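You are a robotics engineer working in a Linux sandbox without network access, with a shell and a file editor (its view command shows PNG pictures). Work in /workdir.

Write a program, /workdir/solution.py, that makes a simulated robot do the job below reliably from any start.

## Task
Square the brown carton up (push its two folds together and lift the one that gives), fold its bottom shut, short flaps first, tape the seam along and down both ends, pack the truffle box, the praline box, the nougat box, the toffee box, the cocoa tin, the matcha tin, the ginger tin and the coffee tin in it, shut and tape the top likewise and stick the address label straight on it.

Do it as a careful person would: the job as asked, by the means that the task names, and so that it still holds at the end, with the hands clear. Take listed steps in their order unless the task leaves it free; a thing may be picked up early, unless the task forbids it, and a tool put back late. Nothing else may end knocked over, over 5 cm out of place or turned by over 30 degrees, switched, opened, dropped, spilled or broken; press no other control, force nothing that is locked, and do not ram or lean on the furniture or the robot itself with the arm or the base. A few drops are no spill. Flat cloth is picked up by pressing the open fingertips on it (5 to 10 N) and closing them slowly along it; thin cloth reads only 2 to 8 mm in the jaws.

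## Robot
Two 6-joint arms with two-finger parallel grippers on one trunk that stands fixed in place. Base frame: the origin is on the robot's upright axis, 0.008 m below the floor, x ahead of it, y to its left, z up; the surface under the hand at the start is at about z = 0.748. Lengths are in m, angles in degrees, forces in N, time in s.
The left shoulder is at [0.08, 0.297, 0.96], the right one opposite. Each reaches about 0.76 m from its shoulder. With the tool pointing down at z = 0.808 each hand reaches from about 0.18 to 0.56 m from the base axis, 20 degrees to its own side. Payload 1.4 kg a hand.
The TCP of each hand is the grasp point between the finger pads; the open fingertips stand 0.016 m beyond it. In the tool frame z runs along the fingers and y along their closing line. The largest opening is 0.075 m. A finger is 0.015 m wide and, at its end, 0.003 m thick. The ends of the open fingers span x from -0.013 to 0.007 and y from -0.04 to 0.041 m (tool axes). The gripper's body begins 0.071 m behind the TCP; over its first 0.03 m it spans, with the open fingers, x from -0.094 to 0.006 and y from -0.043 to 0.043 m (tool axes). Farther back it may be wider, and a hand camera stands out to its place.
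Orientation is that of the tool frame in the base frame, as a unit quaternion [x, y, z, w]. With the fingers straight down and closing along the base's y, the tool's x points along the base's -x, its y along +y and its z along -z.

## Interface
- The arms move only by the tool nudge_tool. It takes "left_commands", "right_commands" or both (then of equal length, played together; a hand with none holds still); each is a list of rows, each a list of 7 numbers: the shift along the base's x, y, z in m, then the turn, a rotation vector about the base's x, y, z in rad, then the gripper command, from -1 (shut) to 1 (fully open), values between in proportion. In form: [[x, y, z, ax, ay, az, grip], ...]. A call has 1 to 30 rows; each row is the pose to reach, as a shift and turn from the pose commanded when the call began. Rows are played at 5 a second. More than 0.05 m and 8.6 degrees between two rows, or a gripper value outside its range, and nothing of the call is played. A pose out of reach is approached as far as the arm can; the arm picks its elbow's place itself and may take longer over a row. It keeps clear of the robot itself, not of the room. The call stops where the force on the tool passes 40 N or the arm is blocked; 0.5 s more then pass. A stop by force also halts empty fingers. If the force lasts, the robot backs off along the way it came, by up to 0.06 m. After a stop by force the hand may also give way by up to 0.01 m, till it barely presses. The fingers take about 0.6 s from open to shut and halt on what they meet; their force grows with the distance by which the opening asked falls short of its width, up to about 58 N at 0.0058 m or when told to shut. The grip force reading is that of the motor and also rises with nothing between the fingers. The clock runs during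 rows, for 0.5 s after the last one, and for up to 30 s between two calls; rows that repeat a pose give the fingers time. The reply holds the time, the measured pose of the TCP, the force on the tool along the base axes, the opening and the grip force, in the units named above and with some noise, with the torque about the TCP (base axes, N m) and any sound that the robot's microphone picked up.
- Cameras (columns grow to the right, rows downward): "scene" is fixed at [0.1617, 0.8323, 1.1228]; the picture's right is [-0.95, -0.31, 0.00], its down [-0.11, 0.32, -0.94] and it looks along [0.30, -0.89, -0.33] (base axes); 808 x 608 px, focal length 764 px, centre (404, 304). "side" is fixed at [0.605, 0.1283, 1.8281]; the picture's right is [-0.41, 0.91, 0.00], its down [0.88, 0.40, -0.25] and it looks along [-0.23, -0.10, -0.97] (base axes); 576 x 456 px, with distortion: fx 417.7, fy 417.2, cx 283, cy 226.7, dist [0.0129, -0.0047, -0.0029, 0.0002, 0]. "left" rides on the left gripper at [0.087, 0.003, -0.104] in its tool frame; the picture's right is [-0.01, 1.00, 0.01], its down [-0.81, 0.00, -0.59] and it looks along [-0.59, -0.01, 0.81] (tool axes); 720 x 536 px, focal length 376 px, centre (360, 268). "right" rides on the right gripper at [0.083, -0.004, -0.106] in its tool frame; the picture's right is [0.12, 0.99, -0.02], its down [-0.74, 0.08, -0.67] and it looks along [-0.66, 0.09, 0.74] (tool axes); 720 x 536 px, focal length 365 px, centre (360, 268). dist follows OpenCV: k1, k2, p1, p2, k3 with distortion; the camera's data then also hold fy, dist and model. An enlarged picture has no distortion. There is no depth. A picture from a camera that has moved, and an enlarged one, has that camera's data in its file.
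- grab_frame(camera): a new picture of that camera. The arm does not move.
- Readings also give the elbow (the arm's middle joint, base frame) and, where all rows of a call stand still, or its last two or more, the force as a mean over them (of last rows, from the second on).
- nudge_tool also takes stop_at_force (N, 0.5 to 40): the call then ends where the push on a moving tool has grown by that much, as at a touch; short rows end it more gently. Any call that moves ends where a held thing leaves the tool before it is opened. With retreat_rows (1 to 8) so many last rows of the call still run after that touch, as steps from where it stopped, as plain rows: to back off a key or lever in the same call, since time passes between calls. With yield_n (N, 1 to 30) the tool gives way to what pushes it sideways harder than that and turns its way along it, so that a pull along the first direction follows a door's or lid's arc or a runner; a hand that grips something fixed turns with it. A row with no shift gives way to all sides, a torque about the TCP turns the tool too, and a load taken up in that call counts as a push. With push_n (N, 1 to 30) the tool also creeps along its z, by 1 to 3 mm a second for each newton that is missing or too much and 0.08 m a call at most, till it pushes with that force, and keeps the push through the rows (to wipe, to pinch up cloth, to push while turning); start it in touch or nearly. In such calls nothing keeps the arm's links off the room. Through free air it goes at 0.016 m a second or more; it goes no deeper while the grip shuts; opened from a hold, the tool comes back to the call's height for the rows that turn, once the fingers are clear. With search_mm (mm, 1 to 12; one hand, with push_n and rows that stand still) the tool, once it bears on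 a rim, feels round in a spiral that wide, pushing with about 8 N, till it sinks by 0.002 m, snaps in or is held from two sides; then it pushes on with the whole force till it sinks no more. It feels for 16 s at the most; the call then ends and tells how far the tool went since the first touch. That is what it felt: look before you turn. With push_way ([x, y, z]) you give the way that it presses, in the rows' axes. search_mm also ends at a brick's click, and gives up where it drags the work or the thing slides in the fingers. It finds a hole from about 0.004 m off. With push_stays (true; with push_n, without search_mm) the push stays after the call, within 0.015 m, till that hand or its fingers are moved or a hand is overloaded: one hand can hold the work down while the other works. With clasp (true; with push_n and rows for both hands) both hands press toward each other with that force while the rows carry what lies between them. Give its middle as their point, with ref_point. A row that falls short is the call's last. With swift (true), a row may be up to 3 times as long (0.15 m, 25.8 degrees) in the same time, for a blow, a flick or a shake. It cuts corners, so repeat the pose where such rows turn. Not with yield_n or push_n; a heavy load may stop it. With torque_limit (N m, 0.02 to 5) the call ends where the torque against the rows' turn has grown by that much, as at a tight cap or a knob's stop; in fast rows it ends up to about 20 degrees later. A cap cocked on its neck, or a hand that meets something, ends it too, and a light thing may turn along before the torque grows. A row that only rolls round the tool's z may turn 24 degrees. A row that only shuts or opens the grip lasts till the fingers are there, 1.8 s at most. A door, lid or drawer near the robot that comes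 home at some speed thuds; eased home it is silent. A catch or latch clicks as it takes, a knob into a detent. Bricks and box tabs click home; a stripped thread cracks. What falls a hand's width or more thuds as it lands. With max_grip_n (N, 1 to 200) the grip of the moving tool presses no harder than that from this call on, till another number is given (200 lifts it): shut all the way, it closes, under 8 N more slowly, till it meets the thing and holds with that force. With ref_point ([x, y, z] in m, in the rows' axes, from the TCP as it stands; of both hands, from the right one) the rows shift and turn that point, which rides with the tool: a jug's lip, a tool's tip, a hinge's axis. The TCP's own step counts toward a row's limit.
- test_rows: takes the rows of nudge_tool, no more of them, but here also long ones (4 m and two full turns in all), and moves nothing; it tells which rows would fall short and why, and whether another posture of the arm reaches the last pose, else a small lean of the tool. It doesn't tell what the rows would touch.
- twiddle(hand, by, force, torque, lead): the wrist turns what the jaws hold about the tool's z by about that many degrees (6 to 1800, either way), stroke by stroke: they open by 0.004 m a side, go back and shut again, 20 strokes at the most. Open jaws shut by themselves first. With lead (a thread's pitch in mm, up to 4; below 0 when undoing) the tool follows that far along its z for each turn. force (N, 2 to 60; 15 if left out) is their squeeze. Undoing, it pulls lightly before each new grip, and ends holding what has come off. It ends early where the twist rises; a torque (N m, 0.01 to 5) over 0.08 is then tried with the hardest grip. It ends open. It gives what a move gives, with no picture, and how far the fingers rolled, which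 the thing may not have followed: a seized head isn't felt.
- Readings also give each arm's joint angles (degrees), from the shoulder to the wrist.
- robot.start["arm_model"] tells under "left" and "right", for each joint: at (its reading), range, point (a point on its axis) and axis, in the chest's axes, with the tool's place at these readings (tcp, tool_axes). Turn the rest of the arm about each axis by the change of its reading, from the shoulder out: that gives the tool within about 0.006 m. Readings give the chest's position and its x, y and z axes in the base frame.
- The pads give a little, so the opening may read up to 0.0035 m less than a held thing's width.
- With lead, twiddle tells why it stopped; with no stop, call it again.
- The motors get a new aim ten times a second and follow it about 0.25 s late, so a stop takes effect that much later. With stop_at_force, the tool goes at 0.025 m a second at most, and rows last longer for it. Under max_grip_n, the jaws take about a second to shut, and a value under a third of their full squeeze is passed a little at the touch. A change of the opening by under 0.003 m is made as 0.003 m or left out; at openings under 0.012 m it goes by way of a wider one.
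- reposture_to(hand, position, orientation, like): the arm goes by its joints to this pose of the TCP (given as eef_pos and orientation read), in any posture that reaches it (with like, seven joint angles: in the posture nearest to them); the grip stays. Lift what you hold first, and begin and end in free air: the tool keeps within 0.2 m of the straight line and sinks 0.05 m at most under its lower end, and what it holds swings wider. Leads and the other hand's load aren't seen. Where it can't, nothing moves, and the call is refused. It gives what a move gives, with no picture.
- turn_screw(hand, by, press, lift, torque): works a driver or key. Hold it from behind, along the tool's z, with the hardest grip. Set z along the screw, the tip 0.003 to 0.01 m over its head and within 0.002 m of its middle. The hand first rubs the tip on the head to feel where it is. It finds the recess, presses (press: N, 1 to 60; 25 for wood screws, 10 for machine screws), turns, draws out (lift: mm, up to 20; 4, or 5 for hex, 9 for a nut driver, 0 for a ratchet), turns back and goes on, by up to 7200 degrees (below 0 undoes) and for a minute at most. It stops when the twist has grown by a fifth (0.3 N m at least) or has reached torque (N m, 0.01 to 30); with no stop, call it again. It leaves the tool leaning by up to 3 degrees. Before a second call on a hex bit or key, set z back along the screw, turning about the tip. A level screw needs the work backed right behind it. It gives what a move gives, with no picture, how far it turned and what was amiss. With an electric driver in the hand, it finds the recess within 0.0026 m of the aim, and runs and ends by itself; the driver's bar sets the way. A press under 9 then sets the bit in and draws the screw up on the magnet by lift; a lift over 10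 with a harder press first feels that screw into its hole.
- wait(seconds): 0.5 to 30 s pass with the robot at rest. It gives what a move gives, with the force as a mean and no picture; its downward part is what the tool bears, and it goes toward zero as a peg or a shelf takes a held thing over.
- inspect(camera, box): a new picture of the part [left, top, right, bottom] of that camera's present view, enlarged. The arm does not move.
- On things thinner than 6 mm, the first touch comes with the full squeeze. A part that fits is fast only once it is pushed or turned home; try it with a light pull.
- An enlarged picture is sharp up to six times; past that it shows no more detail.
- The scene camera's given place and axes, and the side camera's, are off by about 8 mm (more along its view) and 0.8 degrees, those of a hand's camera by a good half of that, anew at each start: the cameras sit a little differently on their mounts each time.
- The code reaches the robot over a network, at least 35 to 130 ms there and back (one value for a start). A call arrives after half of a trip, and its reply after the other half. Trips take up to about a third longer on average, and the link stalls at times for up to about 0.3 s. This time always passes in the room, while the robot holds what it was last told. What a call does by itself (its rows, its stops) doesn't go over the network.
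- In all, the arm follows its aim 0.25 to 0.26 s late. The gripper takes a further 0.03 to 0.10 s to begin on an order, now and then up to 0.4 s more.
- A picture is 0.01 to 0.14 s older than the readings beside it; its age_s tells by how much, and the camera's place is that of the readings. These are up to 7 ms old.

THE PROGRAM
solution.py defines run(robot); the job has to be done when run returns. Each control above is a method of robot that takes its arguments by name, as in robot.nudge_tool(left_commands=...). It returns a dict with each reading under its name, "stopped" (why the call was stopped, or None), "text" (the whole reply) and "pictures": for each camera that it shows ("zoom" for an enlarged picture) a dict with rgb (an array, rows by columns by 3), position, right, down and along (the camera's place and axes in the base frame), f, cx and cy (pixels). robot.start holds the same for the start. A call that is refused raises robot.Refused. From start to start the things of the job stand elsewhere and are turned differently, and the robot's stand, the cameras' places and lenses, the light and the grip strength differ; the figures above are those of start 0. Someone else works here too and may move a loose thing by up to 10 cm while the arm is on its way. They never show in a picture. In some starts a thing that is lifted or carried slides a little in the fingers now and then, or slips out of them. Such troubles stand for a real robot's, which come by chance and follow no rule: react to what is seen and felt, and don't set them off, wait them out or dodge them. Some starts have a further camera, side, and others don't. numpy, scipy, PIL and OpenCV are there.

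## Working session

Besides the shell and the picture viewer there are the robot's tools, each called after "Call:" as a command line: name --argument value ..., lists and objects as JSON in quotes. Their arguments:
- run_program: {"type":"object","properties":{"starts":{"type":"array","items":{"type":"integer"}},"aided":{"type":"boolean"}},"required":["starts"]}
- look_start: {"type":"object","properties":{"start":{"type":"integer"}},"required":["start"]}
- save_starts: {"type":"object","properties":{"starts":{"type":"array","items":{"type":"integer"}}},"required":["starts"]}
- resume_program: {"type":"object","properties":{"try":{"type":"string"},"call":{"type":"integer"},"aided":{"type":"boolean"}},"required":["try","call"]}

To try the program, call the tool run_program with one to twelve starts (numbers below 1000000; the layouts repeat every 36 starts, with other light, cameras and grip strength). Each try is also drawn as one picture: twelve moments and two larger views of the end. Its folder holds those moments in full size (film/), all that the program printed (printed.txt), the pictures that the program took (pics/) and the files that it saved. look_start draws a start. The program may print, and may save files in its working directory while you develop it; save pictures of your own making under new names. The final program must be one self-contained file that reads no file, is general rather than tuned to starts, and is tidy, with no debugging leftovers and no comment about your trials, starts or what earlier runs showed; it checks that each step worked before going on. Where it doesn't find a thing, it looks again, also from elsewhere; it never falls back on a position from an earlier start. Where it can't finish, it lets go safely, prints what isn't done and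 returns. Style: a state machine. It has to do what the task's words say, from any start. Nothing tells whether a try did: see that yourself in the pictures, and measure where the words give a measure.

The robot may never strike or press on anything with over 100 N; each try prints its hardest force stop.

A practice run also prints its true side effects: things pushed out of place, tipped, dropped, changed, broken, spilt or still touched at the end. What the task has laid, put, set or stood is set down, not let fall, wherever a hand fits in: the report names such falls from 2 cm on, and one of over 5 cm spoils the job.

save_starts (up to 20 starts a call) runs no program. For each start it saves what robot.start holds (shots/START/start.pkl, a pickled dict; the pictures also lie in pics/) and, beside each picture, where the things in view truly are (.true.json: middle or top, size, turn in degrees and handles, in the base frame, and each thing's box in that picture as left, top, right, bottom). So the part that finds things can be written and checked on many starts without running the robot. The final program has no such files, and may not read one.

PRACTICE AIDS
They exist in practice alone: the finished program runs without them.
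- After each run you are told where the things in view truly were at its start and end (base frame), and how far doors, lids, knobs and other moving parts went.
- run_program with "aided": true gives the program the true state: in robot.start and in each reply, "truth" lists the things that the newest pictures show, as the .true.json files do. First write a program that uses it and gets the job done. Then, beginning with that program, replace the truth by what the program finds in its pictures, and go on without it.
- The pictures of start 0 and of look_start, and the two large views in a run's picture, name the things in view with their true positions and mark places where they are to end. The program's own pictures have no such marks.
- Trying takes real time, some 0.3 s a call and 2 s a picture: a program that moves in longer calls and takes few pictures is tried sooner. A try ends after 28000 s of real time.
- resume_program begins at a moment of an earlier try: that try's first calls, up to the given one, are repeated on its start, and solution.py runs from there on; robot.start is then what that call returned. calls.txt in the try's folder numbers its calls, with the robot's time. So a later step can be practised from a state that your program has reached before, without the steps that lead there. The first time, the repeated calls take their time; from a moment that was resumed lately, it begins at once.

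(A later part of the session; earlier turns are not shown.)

```bash
cd /workdir; cat src/2_rig.py; cat dev/spy.py
```

```text
# ---------------------------------------------------------------- moving the arms

class Trouble(Exception):
    """A step did not work."""


class Aim:
    """A way point: tool pose, the force to exert at a tool point there, and the jaws' opening (None: as before)."""

    def __init__(self, pose, force=(0, 0, 0), opening=None, at=TIP):
        self.pose, self.force, self.opening, self.at = pose, np.array(force, float), opening, at

    def __add__(self, shift):
        return Aim(self.pose + shift, self.force, self.opening, self.at)

    def exerting(self, force=(0, 0, 0), opening=None):
        return Aim(self.pose, force, opening, self.at)

    def within(self, frame):
        return Aim(frame @ self.pose, frame.R @ self.force, self.opening, self.at)

    def toward(self, other, s):
        pose = self.pose.toward(other.pose, s)
        start, end = self.pose @ other.at, other.pose @ other.at
        return Aim(tip_at(start + (end - start) * s, pose.R, other.at), self.force + (other.force - self.force) * s,
                   other.opening, other.at)


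class Arm:
    FULL = .075
    MOST = np.radians([5, 5, 5, 14, 14, 8])

    def __init__(self, name, model, reading):
        self.name, self.model, self.chest = name, model, Pose(reading['chest position'])
        self.chain = self.nominal = Chain(model, self.chest)
        self.side, self.errors = np.sign(self.chain.base[1]), np.zeros(15)
        self.held, self.grip, self.busy, self.adrift = None, None, False, False
        self.read(reading)
        self.opening = self.width
        self.restart()

    def calibrate(self, errors):
        """Take these errors into account: six joint offsets, the base's shift, the camera's shift and turn."""
        q = self.solve(self.aim.pose)[0] + errors[:6] - self.errors[:6]
        self.errors, self.chain = errors, Chain(self.model, self.chest + errors[6:9])
        self.aim = Aim(self.chain.pose(q), self.aim.force, None, self.aim.at)

    def camera(self, read_q, mount, errors=None):
        """Where the hand's camera truly is at these joint readings."""
        errors = self.errors if errors is None else errors
        return self.nominal.pose(read_q + errors[:6]) @ mount @ twist(errors[9:]) + errors[6:9]

    def read(self, reading):
        key = self.name + '_'
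        self.read_pose = Pose(reading[key + 'eef_pos'], Rotation.from_quat(reading[key + 'orientation']).as_matrix())
        self.read_q = self.nominal.solve(self.read_pose)[0]
        self.force = np.array(reading.get(key + 'mean force', reading[key + 'ft_force']))
        self.width, self.squeeze = reading[key + 'gripper_width'], reading[key + 'gripper_force']

    def restart(self):
        """After a stop the arm is told to stay where it is."""
        self.command, self.aim = self.read_pose, Aim(self.pose)
        self.relax()

    def relax(self):
        self.bias, self.shift = np.zeros(6), np.zeros(3)

    @property
    def q(self):
        return self.read_q + self.errors[:6]

    @property
    def pose(self):
        return self.chain.pose(self.q)

    def solve(self, pose):
        return self.chain.solve(pose)

    def reach(self, pose):
        return self.solve(pose)[1]

    def hand(self, opening=None):
        balls = hand_balls(self.width if opening is None else opening)
        return np.vstack([balls, self.held.balls(self.grip.inv())]) if self.held else balls

    def balls(self, Q=None, hand=None):
        """The room that the other arm has to leave to this one."""
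        centres, radii = self.chain.balls(self.q if Q is None else Q, self.hand() if hand is None else hand)
        return centres, radii + .02 * (np.arange(len(radii)) < len(self.chain.link) + len(hand_balls(0)))

    def row(self, aim):
        """The command that brings the soft arm, with its offsets, to an aim."""
        q = self.solve(aim.pose + self.shift)[0]
        forces = [(aim.force, aim.pose @ aim.at)]
        if self.held:
            forces.append((Z * self.held.WEIGHT, aim.pose @ self.grip.inv() @ self.held.BALANCE))
        strain = self.chain.strain(q, forces)
        return self.nominal.pose(np.clip(q + strain + self.bias - self.errors[:6], *(self.chain.limits + (.02, -.02)).T))

    def lag(self):
        """How far the tool's working point is from its aim."""
        return self.aim.pose @ self.aim.at - self.pose @ self.aim.at

    def correct(self):
        """Add to the joints' commands what they fell short by."""
        change = self.solve(self.aim.pose)[0] - self.q
        self.bias = (self.bias + change) / max(np.abs((self.bias + change) / self.MOST).max(), 1)

    def urge(self, shift):
        """Shift the commands from now on, without changing the aims."""
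        self.shift = (self.shift + shift) / max(norm(self.shift + shift) / .04, 1)


class Rig:
    """Both arms and the cameras."""

    def __init__(self, robot, model):
        self.robot, self.heard = robot, []
        self.left, self.right = self.arms = [Arm(name, model[name], robot.start) for name in ('left', 'right')]

    def other(self, arm):
        return self.right if arm is self.left else self.left

    def call(self, name, **arguments):
        try:
            reply = getattr(self.robot, name)(**arguments)
        except self.robot.Refused as refusal:
            raise Trouble(f'{name} was refused: {refusal}')
        self.heard += [line[7:] for line in reply['text'].split('\n') if line.startswith('heard: ')]
        if 'left_eef_pos' in reply:
            for arm in self.arms:
                arm.read(reply)
        return reply

    def play(self, rows, **options):
        """Play rows of aims, equally many for each arm. Returns why it stopped early, or None."""
        lists = {}
        for arm, aims in rows.items():
            lists[arm], opening, least = [], arm.opening, min(arm.reach(arm.pose), 0) - 1
            for aim in aims:
                if arm.reach(aim.pose) < least:
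                    raise Trouble(f'the {arm.name} hand does not reach {np.round(aim.pose.p, 3)}')
                opening = opening if aim.opening is None else aim.opening
                lists[arm].append((arm.row(aim), opening, aim))
        steps = [{arm: (arm.command, arm.opening, arm.aim) for arm in lists}]
        for row in zip(*lists.values()):
            last, row = steps[-1], dict(zip(lists, row))
            n = max(int(max(norm(row[a][0].p - last[a][0].p) / .048, angle(row[a][0].R, last[a][0].R) / 8.3)) for a in row)
            steps += [{a: (last[a][0].toward(row[a][0], (i + 1) / (n + 1)), *row[a][1:]) for a in row} for i in range(n + 1)]
        return self.send(steps[1:], options)

    def send(self, steps, options):
        """Send rows of (command, opening, aim). Card that springs away from open jaws stops a call, but is no reason to end."""
        while steps:
            part, arms = steps[:30], list(steps[0])
            for arm in arms:
                self.anchor(arm)
            commands = {arm.name + '_commands': [
                [*map(float, step[arm][0].p - arm.command.p), *map(float, rotvec(step[arm][0].R @ arm.command.R.T)),
                 float(np.clip(2 * step[arm][1] / Arm.FULL - 1, -1, 1))] for step in part] for arm in arms}
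            reply = self.call('nudge_tool', **commands, **options)
            stopped = reply['stopped'] or ('out of reach' if 'out of reach' in reply['text'] else None)
            loss = re.search(r'row (\d+) \((left|right) hand\): the held thing left', stopped or '')
            part = part[:max(int(loss[1]), 1)] if loss else part
            for arm in arms:
                (arm.command, arm.opening, arm.aim), arm.adrift = part[-1][arm], arm.adrift or bool(stopped)
            if stopped and not (loss and getattr(self, loss[2]).opening > .005):
                for arm in arms:
                    arm.restart()
                return stopped
            steps = steps[len(part):]
        return None

    def anchor(self, arm):
        """After a stop, tell the arm its pose outright, so that the next rows start from a known one."""
        if arm.adrift:
            pose = arm.row(arm.aim)
            with suppress(Trouble):
                reply = self.call('reposture_to', hand=arm.name, position=pose.p.tolist(),
                                  orientation=Rotation.from_matrix(pose.R).as_quat().tolist())
                arm.command, arm.adrift = (arm.read_pose, True) if reply['stopped'] else (pose, False)

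    def go(self, ways, speed=.1, spin=30, hold=0, **options):
        """Move along straight lines through way points (poses or aims), the arms in step."""
        ways = {arm: [w if isinstance(w, Aim) else Aim(w) for w in (way if isinstance(way, list) else [way])]
                for arm, way in ways.items()}
        rows, last = {arm: [] for arm in ways}, {arm: arm.aim for arm in ways}
        for i in range(max(map(len, ways.values()))):
            aims = {arm: way[min(i, len(way) - 1)] for arm, way in ways.items()}
            seconds = max(max(norm(a.pose @ a.at - last[arm].pose @ a.at) / speed, angle(a.pose.R, last[arm].pose.R) / spin,
                              norm(a.force - last[arm].force) / 15) for arm, a in aims.items())
            n = max(1, math.ceil(seconds * 5 - .2))
            for arm, aim in aims.items():
                rows[arm] += [last[arm].toward(aim, (j + 1) / n) for j in range(n)]
            last = aims
        return self.play({arm: row + row[-1:] * hold for arm, row in rows.items()}, **options)

    def jaws(self, arm, opening, hold=2, **options):
        aim = arm.aim
        return self.play({arm: [Aim(aim.pose, aim.force, opening, aim.at)] * (1 + hold)}, **options)

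    def settle(self, *arms, tolerance=.0015, tries=4):
        """Make up for friction and load until the tools are where they are aimed."""
        for attempt in range(tries):
            late = [arm for arm in arms if norm(arm.lag()) > tolerance + attempt * .0008]
            if not late:
                return
            for arm in late:
                arm.correct()
            self.play({arm: [arm.aim] * 2 for arm in late})

    def back_off(self, shifts, speed=.08):
        """Take the force off and shift the hands, toward their bases as far as their reach needs."""
        ways = {}
        for arm, shift in shifts.items():
            inward = unit((arm.chain.base - arm.aim.pose.p) * (1, 1, 0))
            aims = [arm.aim.exerting() + (shift + inward * d) for d in (0, .01, -.01, .02, -.02, .035, .05)]
            ways[arm] = [arm.aim.exerting(), max(aims, key=lambda aim: min(arm.reach(aim.pose), 2))]
        return self.go(ways, speed)

    def space(self, arm, blocks, opening=None, other=True):
        return Space(arm.chain, arm.hand(opening), blocks, self.other(arm).balls() if other else None)

    def travel(self, goals, blocks, opening=None, margin=.02, shunned=()):
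        """Bring the hands to poses by a free way: together where that is clear, else one after the other."""
        ends, openings = {}, opening if isinstance(opening, dict) else dict.fromkeys(goals, opening)
        for arm, pose in goals.items():
            ends[arm], reach = arm.solve(pose)
            if reach < 0:
                raise Trouble(f'the {arm.name} hand does not reach {np.round(pose.p, 3)}')
        rows = None
        if len(goals) == 2:
            spaces = {arm: self.space(arm, blocks, openings.get(arm), False) for arm in goals}
            ways = {arm: spaces[arm].route(arm.q, q, margin, shunned) for arm, q in ends.items()}
            if all(ways.values()):
                rows = {arm: joint_rows(spaces[arm], way) for arm, way in ways.items()}
                n = max(map(len, rows.values()))
                rows = {arm: np.array(r + r[-1:] * (n - len(r))) for arm, r in rows.items()}
                gaps = gap_between(*(arm.balls(r) for arm, r in rows.items()))
                if gaps.min() < min(.03, gaps[0] - .002, gaps[-1] - .002):
                    rows = None
        if rows:
            return self.follow(rows, openings)
        waiting = list(goals)
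        while waiting:
            for arm in waiting:
                space = self.space(arm, blocks, openings.get(arm))
                apart = gap_between(arm.balls(ends[arm]), space.other)[0] > (0 if waiting[1:] else -.035)
                way = space.route(arm.q, ends[arm], margin, shunned) if apart else None
                if way:
                    break
            else:
                raise Trouble(f'no free way for the {arm.name} hand')
            self.follow({arm: joint_rows(space, way)}, openings)
            waiting.remove(arm)

    def follow(self, rows, openings):
        for arm in rows:
            arm.relax()
        pause = 2 * any(openings.get(arm) is not None and openings[arm] < arm.width - .015 for arm in rows)
        stopped = self.play({arm: [Aim(arm.chain.pose(q), opening=openings.get(arm)) for q in [r[0]] * pause + list(r)] for arm, r in rows.items()})
        ends = {arm: arm.chain.pose(r[-1]) for arm, r in rows.items()}
        if stopped and (stopped != 'out of reach' or any(norm(arm.pose.p - end.p) > .015 for arm, end in ends.items())):
            raise Trouble(f'an arm was stopped on its way: {stopped}')
        for arm, end in ends.items():
            arm.aim = Aim(end)


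def joint_rows(space, way):
    """Rows along joint way points, slow at the ends, at corners and where there is little room."""
    parts = [np.linspace(a, b, int(np.abs(b - a).max() / .03) + 2)[1:] for a, b in zip(way, way[1:])]
    Q = np.vstack([way[0], *parts])
    poses, pace = [space.chain.pose(q) for q in Q], np.interp(space.gaps(Q), (.01, .03), (.35, 1))
    lengths = [max(norm(u.p - v.p) / .04, angle(u.R, v.R) / 8, np.abs(a - b).max() / .15) + 1e-6 for u, v, a, b in zip(poses, poses[1:], Q, Q[1:])]
    pace[np.cumsum([0, *map(len, parts)])] = .3
    far = np.cumsum([0, *lengths])
    pace = (pace + .4 * np.abs(far - far[:, None])).min(1)
    times = np.cumsum([0, *(lengths / pace[1:])])
    return list(np.transpose([np.interp(np.linspace(0, times[-1], int(times[-1]) + 2)[1:], times, joint) for joint in Q.T]))


# ================================================================ development layer
import glob, io, os, pickle, time, traceback
np.set_printoptions(precision=3, suppress=True, linewidth=170)


def dumps(x):
    class P(pickle.Pickler):
        def persistent_id(s, o):
            if isinstance(o, type) and globals().get(o.__name__) is o and o.__name__ != 'Counter':
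                return o.__name__
            if isinstance(o, Colour):
                return next((k for k in ('BROWN', 'RED', 'AMBER', 'NAVY', 'DARK', 'WHITE', 'CREAM') if globals()[k] is o), None)
    f = io.BytesIO(); P(f, 4).dump(x); return f.getvalue()


def load(path):
    class U(pickle.Unpickler):
        def persistent_load(s, k): return globals()[k]
    return U(open(path, 'rb')).load()


shout = print
if '__file__' not in globals() or 'dev' not in __file__:
    def print(*a, **k): shout(*a, file=open('log.txt', 'a'))


def mm(v): return '(' + ','.join('%.0f' % (k * 1e3) for k in v) + ')'


class Spy(Job):
    LOUD, doubts = (), 0

    def __init__(s, robot):
        s.n, s.truth, s.G, s.t, s.cpu = 0, {}, Pose(), 0, time.process_time()
        s.note(robot.start)
        super().__init__(robot)

    def note(s, r):
        s.t = r.get('time', s.t)
        s.truth.update({t['name']: dict(t, n=s.n) for t in r.get('truth') or []})

    def call(s, name, **k):
        s.n += 1
        r = super().call(name, **k); s.note(r)
        if name == 'nudge_tool':
            s.extra += [l for l in r['text'].split('\n') if not (l.startswith(('left_', 'right_', 'chest', 'time', 'stops so far')) or 'joints allow' in l)]
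            open('truths.pkl', 'ab').write(pickle.dumps((s.n, s.truth, [(a.q, a.width, a.force, a.nominal.solve(Pose(a.command.p + k[a.name + '_commands'][-1][:3], Rotation.from_rotvec(k[a.name + '_commands'][-1][3:6]).as_matrix() @ a.command.R))[0] + a.errors[:6] if a.name + '_commands' in k else None, a.bias) for a in s.arms])))
        return r

    def play(s, rows, **k):
        s.extra = []
        stopped = super().play(rows, **k)
        who = [f.name for f in traceback.extract_stack()[:-1] if f.name not in ('play', 'go', 'call', 'follow', 'move', 'approach')][-2:]
        line = '#%d %.0fs %s ' % (s.n, s.t, '.'.join(who)) + ' '.join(
            '%s%s e%s F%s w%.0f' % (a.name[0], mm(a.pose @ a.aim.at - Z * (s.table.z if s.table else 0)), mm(-a.lag()), mm(a.force / 1e3), a.width * 1e3)
            for a in rows) + ' | ' + s.carton_truth() + (' !! %s %s' % (stopped or '', s.extra) if s.extra or stopped else '')
        open('trace.txt', 'a').write(line + '\n')
        if stopped or any('rip' not in e for e in s.extra): print('  !!', s.n, '.'.join(who), stopped, [e[:90] for e in s.extra])
        return stopped

    def true_carton(s):
        T, c = s.truth, s.carton
        if c is None or 'brown carton back wall' not in T: return None
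        middle = s.G @ ((vec(*T['brown carton']['centre']) + T['brown carton back wall']['centre']) / 2)
        flaps = [t for k, t in T.items() if k.endswith('flap')]
        yaw = c.pose.yaw + wrap(T['brown carton']['yaw'] + s.G.yaw - c.pose.yaw, 180)
        c = c.placed(vec(*middle[:2], s.table.z), yaw, c.lying)
        near = {k: min(flaps, key=lambda t: norm(s.G @ vec(*t['pivot']) - c.hinge(k)[0].p)) for k in c.folds}
        return middle, yaw, T['brown carton']['tilt'], T['brown carton left wall']['now'], {k: t['now'] for k, t in near.items()}, near

    def carton_truth(s):
        try:
            middle, yaw, tilt, corner, folds, _ = s.true_carton()
            return 'T%s y%.0f t%.0f c%.0f f%s' % (mm(middle - Z * s.table.z), yaw, tilt, corner, '/'.join('%.0f' % f for f in folds.values())) + '?' * (s.n - min(s.truth[k]['n'] for k in ('brown carton', 'brown carton back wall', 'brown carton left wall')) > 3)
        except Exception:
            return ''

    def look(s, arm=None):
        view = super().look(arm); view.name = '%d%s' % (s.n, arm.name[0] if arm else 's')
        d = dict(view.__dict__, rgb=cv2.imencode('.png', view.rgb, [cv2.IMWRITE_PNG_COMPRESSION, 1])[1], arm=arm and arm.name)
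        os.makedirs('v', exist_ok=True); open('v/%s.pkl' % view.name, 'wb').write(dumps((d, s.truth)))
        return view

    def calibrate(s):
        views = super().calibrate()
        t = s.truth.get('brown carton')
        if t:
            s.G = flat(s.carton.foot, s.carton.pose.yaw) @ flat((vec(*t['centre']) + s.truth['brown carton back wall']['centre']) / 2 * (1, 1, 0) + Z * t['foot_top_z'][0], t['yaw']).inv()
            print('gauge', mm(s.G @ s.carton.foot - s.carton.foot), '%.1f' % s.G.yaw)
        return views

    def true_pose(s, thing):
        t = s.truth.get({'tape gun': 'red tape gun', 'label feeder': 'address label'}.get(thing.name, thing.name))
        return t and flat(s.G @ vec(*t['centre']), t.get('yaw', 0) + s.G.yaw + 90 * (thing is s.feeder))

    def compare(s, thing, limit=0):
        t = s.true_pose(thing)
        if t and thing.pose:
            d, a = (thing.pose.p - t.p)[:2], 0 if isinstance(thing, Tin) else wrap(thing.pose.yaw - t.yaw, 90 if isinstance(thing, Box) else 360)
            if norm(d) > limit or abs(a) > limit * 1e3: print('  #%d %s off %s %.0f' % (s.n, thing.name, mm(d), a))

    def find(s, thing, views):
        r = super().find(thing, views)
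        s.compare(thing, .008) if r else print('  not found', thing.name)
        return r

    def confirm(s, thing, arm):
        try: return super().confirm(thing, arm)
        finally: s.compare(thing, .004)

    def fit_carton(s, views, guess):
        r = super().fit_carton(views, guess)
        open('fits.pkl', 'ab').write(dumps(([v.name for v in views], guess, s.table.z, s.G, s.truth, s.state)))
        s.fitted = max(getattr(s, 'fitted', (0, 0, 0)), (s.n, *r[:2]), key=lambda k: k[:2])
        return r

    def seen(s, tag):
        _, share, c = s.fitted
        print('  #%d %s %.2f %s y%.0f %s c%.0f f%s | %s' % (s.n, tag, share, mm(c.middle - Z * s.table.z), c.pose.yaw, 'LY' if c.lying else 'UP', c.corner,
                                                          '/'.join('%.0f' % f for f in c.folds.values()), s.carton_truth()))

    def see_carton(s, *others):
        try: return super().see_carton(*others)
        finally: s.seen('see')

    def confirm_carton(s, *a):
        try: return super().confirm_carton(*a)
        except Trouble:
            s.seen('CONF'); raise

    def bare_spots(s):
        r = super().bare_spots(); print('  #%d bare %d facing %.2f' % (s.n, r, unit(s.right.pose @ s.mounts[s.right].p - s.carton.hinge('right')[0].p) @ s.carton.pose.R[:, 0])); return r

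    def course(s):
        print('  places', [mm(p.foot[:2]) + '%.0f' % p.pose.yaw for p in s.places]); return super().course()

    def step(s):
        was = s.state
        super().step(); s.keep()
        print('= %s -> %s #%d %.0fs cpu%.0f' % (was, s.state, s.n, s.t, time.process_time() - s.cpu), flush=True)
        if UNTIL(s): s.state = None

    def keep(s):
        robot, s.robot = s.robot, None
        open('s%d.pkl' % s.n, 'wb').write(dumps(s)); s.robot = robot
        open('index.txt', 'a').write('%d %.2f %.4f %.4f\n' % (s.n, s.t, *s.left.read_pose.p[:2]))


def resumed(robot):
    r = robot.start
    for path in sorted(glob.glob('/workdir/runs/*/index.txt'), reverse=True):
        for l in open(path):
            n, t, x, y = map(float, l.split())
            if abs(t - r["time"]) < 25 and abs(x - r["left_eef_pos"][0]) + abs(y - r["left_eef_pos"][1]) < .03 and n in np.atleast_1d(RESUME):
                job = load(os.path.dirname(path) + '/s%d.pkl' % n); job.robot, job.cpu = robot, time.process_time(); job.note(r); job.heard = []
                for a in job.arms:
                    was = a.read_pose; a.read(r)
                    if norm(was.p - a.read_pose.p) > .003: a.restart(); a.adrift = True
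                print('resumed', path[14:-10], n)
                return job
    raise Exception('no state %s %s' % (r['time'], r['left_eef_pos']))


def run(robot):
    job = resumed(robot) if robot.start['time'] > 1 else Spy(robot)
    HOOK(job)
    job.run()
    shout('done', job.done, dict(job.failures), job.n)


def HOOK(job): pass
def UNTIL(job): return False
RESUME = 0
```

```bash
cd /workdir; cat dev/u.py | head -120; cat dev/lg.sh dev/tr.sh dev/dr.sh dev/q; wc -l dev/dry.py
```

```text
import os; os.environ['OPENBLAS_NUM_THREADS']='1'
import glob, pickle, time, json, sys
from PIL import Image
for f in sorted(glob.glob('/workdir/src/[0-9]*.py')): exec(compile(open(f).read(), f, 'exec'))
np.set_printoptions(precision=3, suppress=True, linewidth=170)
SURVEYED=[1,2,4,7,9,10,11,13,14,15,16,17]
def start_of(n): return pickle.load(open(f'/workdir/shots/{n}/start.pkl','rb'))
def arms_of(n):
    s=start_of(n); return [Arm(h,s['arm_model'][h],s) for h in ('left','right')]
def survey_views(n, arms, names=None, run='059'):
    d=f'/workdir/runs/{run}_start{n}/'; out=[]
    for c in pickle.load(open(d+'log.pkl','rb')):
        if c['cam']=='side' or not c['name'] or (names and c['name'] not in names): continue
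        for a,r in zip(arms,c['arms']): a.read_pose,a.read_q,a.width=Pose(r['p'],r['R']),r['q'],r['w']
        v=View(dict(c,rgb=np.array(Image.open(d+c['name']+'.png').convert('RGB'))),arms,{a.name:a for a in arms}.get(c['cam'])); v.name=c['name']; out.append(v)
    return out
def truth_of(n): return pickle.load(open(f'/workdir/runs/059_start{n}/truth.pkl','rb'))
def grid(ims, cols, path='/tmp/g.png'):
    h=max(i.shape[0] for i in ims); w=max(i.shape[1] for i in ims)
    ims=[np.pad(i,((0,h-i.shape[0]),(0,w-i.shape[1]),(0,0))) for i in ims]; ims+=[ims[0]*0]*(-len(ims)%cols)
    cv2.imwrite(path,np.vstack([np.hstack(ims[i:i+cols]) for i in range(0,len(ims),cols)]))
def drawn(found, w=400, crop=False):
    m,off,pl=found; v=m.view; im=v.rgb[:,:,::-1]; o=np.zeros(2)
    if crop:
        c=(m.pixels.max(0)+m.pixels.min(0))/2; r=max((m.pixels.max(0)-m.pixels.min(0))*(.5,.67))+15; o=c-(r,r*.75)
        im=cv2.getRectSubPix(np.ascontiguousarray(im),(int(2*r),int(1.5*r)),tuple(map(float,c))); o=c-(np.array(im.shape[1::-1])-1)/2
    s=w/im.shape[1]; im=cv2.resize(im,None,fx=s,fy=s,interpolation=cv2.INTER_AREA if s<1 else cv2.INTER_CUBIC)
    for p,f,t in zip((m.pixels-o+.5)*s-.5,off,pl):
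        cv2.circle(im,tuple(np.round(p*8).astype(int).tolist()),9,(0,255,0) if t>.4 and abs(f)<1.5 else (0,0,255) if t>.4 else (255,0,0),-1,cv2.LINE_AA,3)
    cv2.putText(im,getattr(v,'name',''),(3,14),0,.5,(0,255,255),1); return im
def show(fits, cols=3, w=500, crop=False):
    grid([drawn(f,w,crop) for fit in (fits if isinstance(fits,list) else [fits]) for f in fit.found],cols)
def calibrated(n):
    x=pickle.load(open('/workdir/dev/cal.pkl','rb'))[n]; arms=arms_of(n)
    arms[0].calibrate(x[4:19]); arms[1].calibrate(x[19:34]); V=survey_views(n,arms)
    for v in V:
        if not v.arm: v.pose=v.given@twist(x[34:])
    T=truth_of(n); t=T['brown carton']; G=flat(x[:3],x[3])@flat(vec(*t['centre'])-Z*BOARD/2,t['yaw']).inv()
    return arms,V,x,{k:flat(G@t['centre'],t['yaw']) for k,t in T.items() if 'yaw' in t and 'centre' in t}
exec(compile(open('/workdir/dev/spy.py').read(),'/workdir/dev/spy.py','exec'))
def state(run,n=None):
    d='/workdir/runs/%s_start%s/'%tuple(run.split('_')); n=n or int(open(d+'index.txt').read().split('\n')[-2].split()[0]); return load(d+'s%d.pkl'%n)
def view(run,name):
    d,T=load('/workdir/runs/%s_start%s/v/%s.pkl'%(*run.split('_'),name)); v=View.__new__(View); v.__dict__.update(d); v.rgb=cv2.imdecode(d['rgb'],1); v.truth=T; return v
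def why(arm,pose,blocks,opening=.045,hand=None):
    q,m=arm.solve(pose); S=Space(arm.chain,hand_balls(opening) if hand is None else hand,blocks); c,r=arm.chain.balls(q,S.hand); r=r+S.slack
    g=sorted(((b.distance(c[0,3:])-r[3:]).min(),i,int((b.distance(c[0,3:])-r[3:]).argmin())+3-len(arm.chain.link)) for i,b in enumerate(S.blocks))[:2]
    return 'm%.0f q%s '%(m,np.degrees(q).round().astype(int))+' '.join('gap%.0f blk%s ball%d'%(a*1e3,mm(S.blocks[i].pose.p),k) for a,i,k in g)
def unfolded(v,c,px=2000):
    """picture of left wall, top and right wall laid flat"""
    s,y=np.meshgrid(np.arange(-.225,.225,1/px),np.arange(.085,-.085,-1/px)); h=LONG/2+BOARD
    P=c.pose@np.column_stack([np.clip(s,-h,h).ravel(),y.ravel(),(BOARD-np.maximum(np.abs(s)-h,0)).ravel()])
    uv=v.project(P)[0] if isinstance(v.project(P),tuple) else v.project(P)
    im=cv2.remap(v.rgb[:,:,::-1],uv[:,:2].reshape(*s.shape,2).astype(np.float32),None,cv2.INTER_LINEAR)
    for k in (-h-.05,-h,h,h+.05): cv2.line(im,(int((k+.225)*px),0),(int((k+.225)*px),25),(255,255,0),1); cv2.line(im,(int((k+.225)*px),im.shape[0]),(int((k+.225)*px),im.shape[0]-25),(255,255,0),1)
    return im
def truths(run):
    f=open('/workdir/runs/%s_start%s/truths.pkl'%tuple(run.split('_')),'rb'); out={}
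    while True:
        try: n,t,a=pickle.load(f); out[n]=(t,a)
        except EOFError: return out
def inside(run, calls, n0=None):
    job=state(run,n0); T=truths(run); last={}
    for n in calls:
        if n not in T: continue
        t,a=T[n]; job.truth=t; m,yaw,*_=job.true_carton(); C=flat((*m[:2],job.table.z),yaw).inv()
        p=C@job.left.chain.pose(a[0][0]); s='%d tip%s z%s'%(n,mm(p@TIP),np.round(p.R[:2,2]*57).astype(int))
        for g in job.goods:
            k=t.get(g.name); q=C@(job.G@vec(*k['centre']))
            if abs(q[0])<.12 and abs(q[1])<.09:
                d=' %s%s y%.0f t%.0f'%(g.name[:4],mm(q),wrap(k.get('yaw',0)-yaw,90),k.get('tilt',0))
                if d!=last.get(g.name): s+=d; last[g.name]=d
        print(s)
def labels(run, a, b):
    job=state(run); T=truths(run); last=None
    for n in range(a,b):
        if n not in T: continue
        job.truth=t=T[n][0]; m,yaw,*_=job.true_carton(); k=t['address label']
        s='%s y%.0f t%.0f z%s'%(mm(flat((*m[:2],job.table.z),yaw).inv()@(job.G@vec(*k['centre']))),wrap(k['yaw']+90-yaw,180),k['tilt'],mm(vec(*k['foot_top_z'])+job.G.p[2]-job.table.z))
        if s!=last: print(n,s); last=s
def stows(run):
    import re
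    job=state(run); T=truths(run); L=open('/workdir/runs/%s_start%s/trace.txt'%tuple(run.split('_'))).read().split('\n')
    N=[(int(l.split()[0][1:]),l.split()[2]) for l in L if l]
    def at(n):
        job.truth=T[n][0]; m,yaw,*_=job.true_carton(); return flat((*m[:2],job.table.z),yaw)
    for i,(n,w) in enumerate(N):
        if w=='stow.lower' and not N[i-1][1].endswith(('lower','lower.settle')):
            e=next((k for k,v in N[i:] if v.endswith(('release','recover'))),n); a=N[i-1][0]; C0,C1=at(a),at(e)
            tip=lambda k,C: C.inv()@job.left.chain.pose(T[k][1][0][0])
            p=tip(e,C1)
            print(n,'top',mm((tip(a,C0)@TIP)[:2]),'down',mm(tip(n,C0)@TIP),'end',mm(p@TIP),'z',np.round(p.R[:2,2]*57).astype(int),'cam%+d'%np.sign(p.R[0,0]),'pushed',mm((C0.inv()@C1.p)[:2]),'%.0f'%(C1.yaw-C0.yaw),'age',a-min(T[a][0][k]['n'] for k in ('brown carton','brown carton back wall')))
def fits_of(run):
    class U(pickle.Unpickler):
        def persistent_load(s,k): return globals()[k]
    f=open('/workdir/runs/%s_start%s/fits.pkl'%tuple(run.split('_')),'rb'); out=[]
    while True:
        try: out.append(U(f).load())
        except EOFError: return out
def cfit(views,guess,z):
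    def carton(x): return guess.changed(None, x[4], **dict(zip(guess.folds, x[5:]))).placed(x[:3], x[3], guess.lying)
    fit = Fit(lambda x: carton(x).solids(), [*guess.middle[:2], z, guess.pose.yaw, guess.corner, *guess.folds.values()],[.02, .02, .002, 8, .01 if guess.closed else 12, 6, 6, 6, 6], views, (36, 24, 16, 10, 6, 4, 3))
    return fit
def jumps(run):
    job=state(run); T=truths(run); last={}
    W={int(l.split()[0][1:]):l.split()[2] for l in open('/workdir/runs/%s_start%s/trace.txt'%tuple(run.split('_')))}
    for n in sorted(T):
        t,a=T[n]
        for k,v in t.items():
            if not k.endswith(('box','tin','gun','label')) or v['n']!=n: continue
            c=job.G@vec(*v['centre']); H=[arm.chain.pose(x[0]) for arm,x in zip(job.arms,a)]; i=int(norm(H[1].p-c)<norm(H[0].p-c)); d=norm(H[i].p-c)
            up=v['foot_top_z'][0]+job.G.p[2]-job.table.z>.02; rel=H[i].inv()@c
            if k in last:
                n0,c0,d0,up0,rel0=last[k]
                if not up and not up0 and norm(c-c0)>.012: print(run,n0,n,W.get(n),k,'moved',mm(c-c0),'hand at %.0f->%.0f'%(d0*1e3,d*1e3))
                if up and up0 and max(d,d0)<(.09 if 'gun' in k else .025) and norm(rel-rel0)>.005 and 'label' not in k: print(run,n0,n,W.get(n),k,'slid',mm(rel-rel0))
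            last[k]=(n,c,d,up,rel)
def bends(run,side):
    T=truths(run); job=state(run); L=[l.split() for l in open('/workdir/runs/%s_start%s/trace.txt'%tuple(run.split('_')))]
    seq=[]
#!/bin/sh
# lg.sh run [starts]: anomalies in the logs
r=$1; shift
for d in $(if [ $# -gt 0 ]; then for s in $@; do echo /workdir/runs/${r}_start$s; done; else ls -d /workdir/runs/${r}_start*; fi); do echo "--- ${d##*/}"; python3 - $d/log.txt <<'PY'
import sys,re
L=open(sys.argv[1]).read().split('\n')
for i,l in enumerate(L):
    if not l or l.startswith(('=','gauge','  places','Not done')) or re.search(r"None \[('heard: (snap|rip)',? ?)+\]",l): continue
    if 'crease' in l and 'held thing left' in l: continue
    m=re.search(r' off \((-?\d+),(-?\d+)\) (-?\d+)',l)
    if m and max(abs(int(k)) for k in m.groups())<8: continue
    m=re.search(r'see (\S+) \((-?\d+),(-?\d+),\d+\) y(-?\d+) .. c(\d+).*T\((-?\d+),(-?\d+),\d+\) y(-?\d+) t-?\d+ c(\d+)',l)
    if m:
        s,x,y,a,c,X,Y,A,C=map(float,m.groups())
        if s>1.1 and (l.endswith('?') or max(abs(x-X),abs(y-Y))<7 and abs(a-A)<3 and abs(c-C)<5): continue
    n='' if l[0]==' ' else next((re.search(r'#\d+',k).group()+' ' for k in L[i:] if k.startswith('=')),'')
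    print(n+l.strip().replace('; the commanded pose is now the measured one','')[:170])
PY
done
#!/bin/sh
# tr.sh run from to   (repeats of the carton's truth and of the caller are left out)
awk -v a=$2 -v b=$3 '{n=substr($1,2)+0} n>=a && n<=b' /workdir/runs/$1/trace.txt | python3 -c "
import sys,re
last=who=None
for l in sys.stdin:
    head,_,rest=l.rstrip().partition(' | '); t,_,x=rest.partition(' !! '); n,_,w,h=head.split(' ',3)
    h=re.sub(r'-0([,)])',r'0\1',h).replace('(',' ').replace(')','')
    print(n,'' if w==who else w.split('.')[-1],h,'' if t==last else '|'+t,re.sub(r'[\[\]\x27]|heard: |,? ?stops so far: .','',x)[:40]); last,who=t,w
"
#!/bin/bash
cd /workdir/dev; a=(); b=(); i=0; for n in ${@:-1 2 4 7 9 10 11 13 14 15 16 17}; do if ((i++%2)); then a+=($n); else b+=($n); fi; done
: > /tmp/d1.txt; ([ ${#a[@]} -gt 0 ] && timeout 550 python3 dry.py ${a[@]} > /tmp/d1.txt 2>&1 &  timeout 550 python3 dry.py ${b[@]} > /tmp/d2.txt 2>&1; wait); cat /tmp/d1.txt /tmp/d2.txt | sed -E 's/ [a-z_]*:(1.0|0.[6-9])(\/[0-9]s)?//g; s/0\././g' | cut -c1-420
#!/bin/bash
cd /workdir/dev; cat > /tmp/last_q.py; PYTHONPATH=/workdir/dev:$PYTHONPATH python3 /tmp/last_q.py
59 dev/dry.py
```

```bash
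cd /workdir; cat dev/dry.py; dev/lg.sh 090 46 50 | cut -c1-150 | head -50
```

```text
"""Dry run: ideal robot, beliefs are true."""
from u import *
import u, traceback
class Fake:
    class Refused(Exception): pass
    def __init__(s,n):
        s.start=dict(start_of(n)); s.t=0
        s.P={h:Pose(s.start[h+'_eef_pos'],Rotation.from_quat(s.start[h+'_orientation']).as_matrix()) for h in ('left','right')}; s.w={h:.075 for h in s.P}
    def nudge_tool(s,**k):
        r=dict(stopped=None,text='heard: rip')
        for h in s.P:
            if h+'_commands' in k:
                c=k[h+'_commands'][-1]; n=len(k[h+'_commands'])
                s.P[h]=Pose(s.P[h].p+c[:3],expm(c[3:6])@s.P[h].R); s.w[h]=(c[6]+1)/2*.075
            r.update({h+'_eef_pos':s.P[h].p,h+'_orientation':Rotation.from_matrix(s.P[h].R).as_quat(),h+'_ft_force':np.zeros(3),h+'_gripper_width':max(s.w[h],s.job.want.get(h,0)),h+'_gripper_force':0})
        s.t+=n*.2+.7
        return r
STIFFNESS[:]=1e6
Label.refine=lambda s,v,g: setattr(s,"pose",g) or True
class Dry(Job):
    def __init__(s,n,lay):
        s.want={}; f=Fake(n); f.job=s; super().__init__(f); s.lay=lay; s.out=[]
    def calibrate(s):
        L=s.lay; s.table=Table.__new__(Table); s.table.pose=flat(*L['table']); s.table.z=L['carton'][2]
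        s.carton=Carton(corner=2).placed(L['carton'][:3],L['carton'][3],True)
    def find(s,t,views): t.pose=flat((*s.lay[t.name.replace('tape ','').replace('label ','')][0][:2],s.table.z),s.lay[t.name.replace('tape ','').replace('label ','')][1]); return True
    def relocate(s,t,arm,g): t.pose=g; s.want.clear(); s.out.append('D'); return True
    def bare_spots(s): return 0
    def look(s,arm=None):
        s.robot.t+=2; v=View.__new__(View); v.doubt=0; v.given=Pose(); return v
    def fit_carton(s,views,guess): return (1.3 if guess is s.carton else .5),guess,{v:Pose() for v in views}
    def confirm(s,t,arm):
        if t is not s.feeder and s.state!='return_gun' or t is s.gun and norm(t.pose.p-s.gun_home.p)>.01: s.want[arm.name]=.046 if isinstance(t,Good) else .02
        return Pose()
    def nudge_gun(s):
        s.gun.refine=lambda *a: True; s.out.append('N'); super().nudge_gun(); s.want.clear()
    def release(s,arm,o): s.want.pop(arm.name,0); super().release(arm,o)
    def approach(s,*steps,**k):
        s.low=min([s.low]+[st.merit for st in steps]); super().approach(*steps,**k)
    def shift_good(s,g,*a): s.out.append('g'); super().shift_good(g,*a)
    def turn_gun(s,*a): super().turn_gun(*a); s.out.append('GUN%d(%.2f,%.2f,%.0f)'%(s.gun_turned,*s.gun.pose.p[:2],s.gun.pose.yaw))
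    def slide(s,g): super().slide(g); s.out.append('S(%.2f,%.2f,%.0f)'%(*g.foot[:2],g.pose.yaw))
    def carry_toward(s,t): super().carry_toward(t); s.out.append('C(%.2f,%.2f,%.0f)'%(*s.carton.pose.p[:2],s.carton.pose.yaw))
def dry(n,lay,tb=False):
    j=Dry(n%100,lay); t0=time.time(); last=None
    try:
        while j.state:
            if j.state!=last: j.low=1; t1=time.time(); last=j.state; k=0
            j.state=getattr(j,j.state)(); k+=1
            check(k<25,'loop')
            if j.state!=last: j.out.append('%s:%.1f'%(last,j.low)+('/%.0fs'%(time.time()-t1) if time.time()-t1>3 else ''))
        r='ok'
    except Trouble as e:
        r='FAIL %s: %s @%s'%(j.state,e,[f.name for f in traceback.extract_tb(e.__traceback__)][2:-1])
    print(n,r,'cpu %.0f sim %.0f'%(time.time()-t0,j.robot.t),' '.join(j.out),flush=True)
    return j
LAY=pickle.load(open('/workdir/dev/layouts.pkl','rb'))
if __name__=='__main__':
    for n in map(int,sys.argv[1:]) if sys.argv[1:] else LAY: dry(n,LAY[n])
--- 090_start46
#53 prepare: the cocoa tin was not where it had been
#301 tape: the tape does not run
#312 check_tape: something lies where the tape gun is to go
#322 check_tape: something lies where the tape gun is to go
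#333 check_tape: something lies where the tape gun is to go
#345 check_tape: something lies where the tape gun is to go
#357 check_tape: something lies where the tape gun is to go
--- 090_start50
#61 ginger tin off (-3,-13) 0
#83 prepare: something lies where the tape gun is to go
#105 cocoa tin off (1,-8) 0
not found tape gun
not found tape gun
not found tape gun
#131 tape gun off (0,183) 46
#131 prepare: the tape gun is not to be found
not found tape gun
not found tape gun
not found tape gun
#153 tape gun off (0,183) 46
#153 prepare: the tape gun is not to be found
not found tape gun
not found tape gun
not found tape gun
#175 tape gun off (0,183) 46
#175 prepare: the tape gun is not to be found
not found tape gun
not found tape gun
not found tape gun
#197 tape gun off (0,183) 46
#197 prepare: the tape gun is not to be found
not found tape gun
not found tape gun
not found tape gun
#219 tape gun off (0,183) 46
#219 prepare: the tape gun is not to be found
```

```bash
cd /workdir; dev/tr.sh 090_start50 70 92; dev/tr.sh 090_start46 290 325
```

```text
#70 settle l 356,443,24 e 0,0,-1 F 0,1,1 w45 |T(360,-119,7) y-95 t0 c2 f-0/0/0/0? 
#71 lower l 349,440,12 e -7,-3,-5 F 2,0,-2 w45  
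#72 release l 354,442,16 e -1,-1,-2 F 0,1,0 w63  
#73 back_off l 355,443,83 e -1,1,-5 F -1,0,-2 w63  
#74 travel r 429,-386,74 e 1,-1,3 F 0,-1,0 w45  
#75 settle r 428,-385,71 e 0,0,-1 F 0,0,0 w45  
#77 grasp r 430,-384,11 e 0,0,0 F 0,0,1 w45  
#78 jaws r 429,-384,11 e 0,1,0 F -3,0,1 w22  
#79 back_off r 422,-383,60 e -3,1,-5 F -1,0,-5 w22  
#80 travel r 497,-558,59 e 0,1,2 F -4,3,-4 w22  
#81 settle r 498,-560,58 e 1,0,1 F -2,0,-4 w22  
#82 lower r 500,-567,31 e 3,-8,12 F 0,0,0 w22  
#83  r 492,-560,49 e -4,-1,-8 F 5,-2,-5 w22  
#84 draw_back l 356,443,83 e 1,1,1 F 0,0,1 w75 r 492,-560,50 e 0,1,1 F -3,2,-4 w22  
#85  l 344,437,230 e 0,0,-3 F -1,0,-2 w75  
#86  r 493,-560,156 e 1,0,3 F -7,4,-6 w22  
#87 travel l 327,83,196 e 0,2,0 F -1,1,0 w75  
#90 travel l 339,180,77 e 2,0,2 F 1,0,0 w66  
#91 settle l 336,180,74 e -1,1,-1 F -2,0,1 w66  
#290 travel l 389,-85,268 e 1,3,4 F -1,3,-3 w74 |T(442,-133,132) y-39 t90 c88 f92/89/46/46? 
#291 settle l 387,-88,265 e -1,-1,1 F -2,3,-2 w74  
#294 shut_flaps l 379,-82,177 e -2,0,-7 F 1,-2,14 w50 |T(442,-133,132) y-39 t90 c88 f92/90/90/89? 
#297 float_roller r 549,-219,121 e 1,0,-2 F 3,-2,-3 w22 l 379,-82,177 e -2,0,-7 F 2,-1,14 w50  
#298 press_roller r 540,-213,119 e -4,3,-4 F 4,-2,-5 w22 l 380,-81,178 e -1,1,-6 F -2,2,12 w50 |T(442,-132,132) y-39 t90 c88 f92/90/90/89? 
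#299  r 539,-213,141 e -5,3,2 F 0,-2,-6 w22 l 380,-81,178 e -1,1,-6 F -2,3,12 w50 |T(442,-132,132) y-38 t90 c88 f92/90/90/89? 
#300  r 539,-213,157 e -5,3,1 F -4,-1,-9 w22 l 380,-81,178 e -1,1,-6 F -2,3,12 w50  
#301  r 538,-214,175 e -6,2,2 F 0,-2,-6 w22 l 380,-81,178 e -1,1,-6 F -2,3,13 w50  
#302 draw_back l 390,-89,196 e 4,-2,14 F -1,0,4 w70 r 608,-242,348 e 3,-2,-2 F 5,-3,-1 w22 |T(443,-133,132) y-38 t90 c88 f92/90/77/76? 
#303  l 381,-79,255 e 1,1,5 F -3,5,-4 w70 |T(442,-132,132) y-39 t90 c88 f92/89/53/52? 
#304  r 604,-241,392 e -2,-1,5 F 0,1,-4 w22  
#305 travel l 362,68,264 e 1,-1,1 F 0,0,0 w75  
#309 travel r 393,-669,58 e 0,0,2 F -1,2,-4 w22  
#310 settle r 393,-669,56 e 0,-1,0 F 0,-3,-4 w22  
#311 lower r 400,-674,31 e 7,-6,13 F 0,-1,-2 w22  
#312  r 394,-667,49 e 1,2,-7 F -1,0,-5 w22  
#313 draw_back l 363,68,265 e 0,0,1 F 3,-1,1 w75 r 394,-667,48 e 0,0,0 F 0,0,-4 w22  
#314  l 360,83,330 e 1,1,2 F -3,0,-3 w75  
#315  r 395,-667,202 e 0,-1,2 F -5,10,-7 w22  
#316 travel l 364,73,294 e 2,2,6 F -2,0,1 w75  
#319 travel r 394,-671,58 e 0,-3,2 F 1,0,-3 w22  
#320 settle r 393,-668,54 e 0,0,-2 F 0,0,-5 w22  
#321 lower r 399,-671,30 e 5,-2,12 F 1,0,-1 w22  
#322  r 394,-664,50 e 1,4,-6 F -1,2,-6 w22  
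#323 draw_back l 364,73,294 e 0,0,0 F -1,0,-1 w75 r 395,-666,51 e 0,-1,1 F -1,2,-4 w22  
#324  l 361,88,360 e 0,1,3 F -5,0,-4 w75  
#325  r 394,-664,202 e 0,0,3 F -5,10,-8 w22  
```

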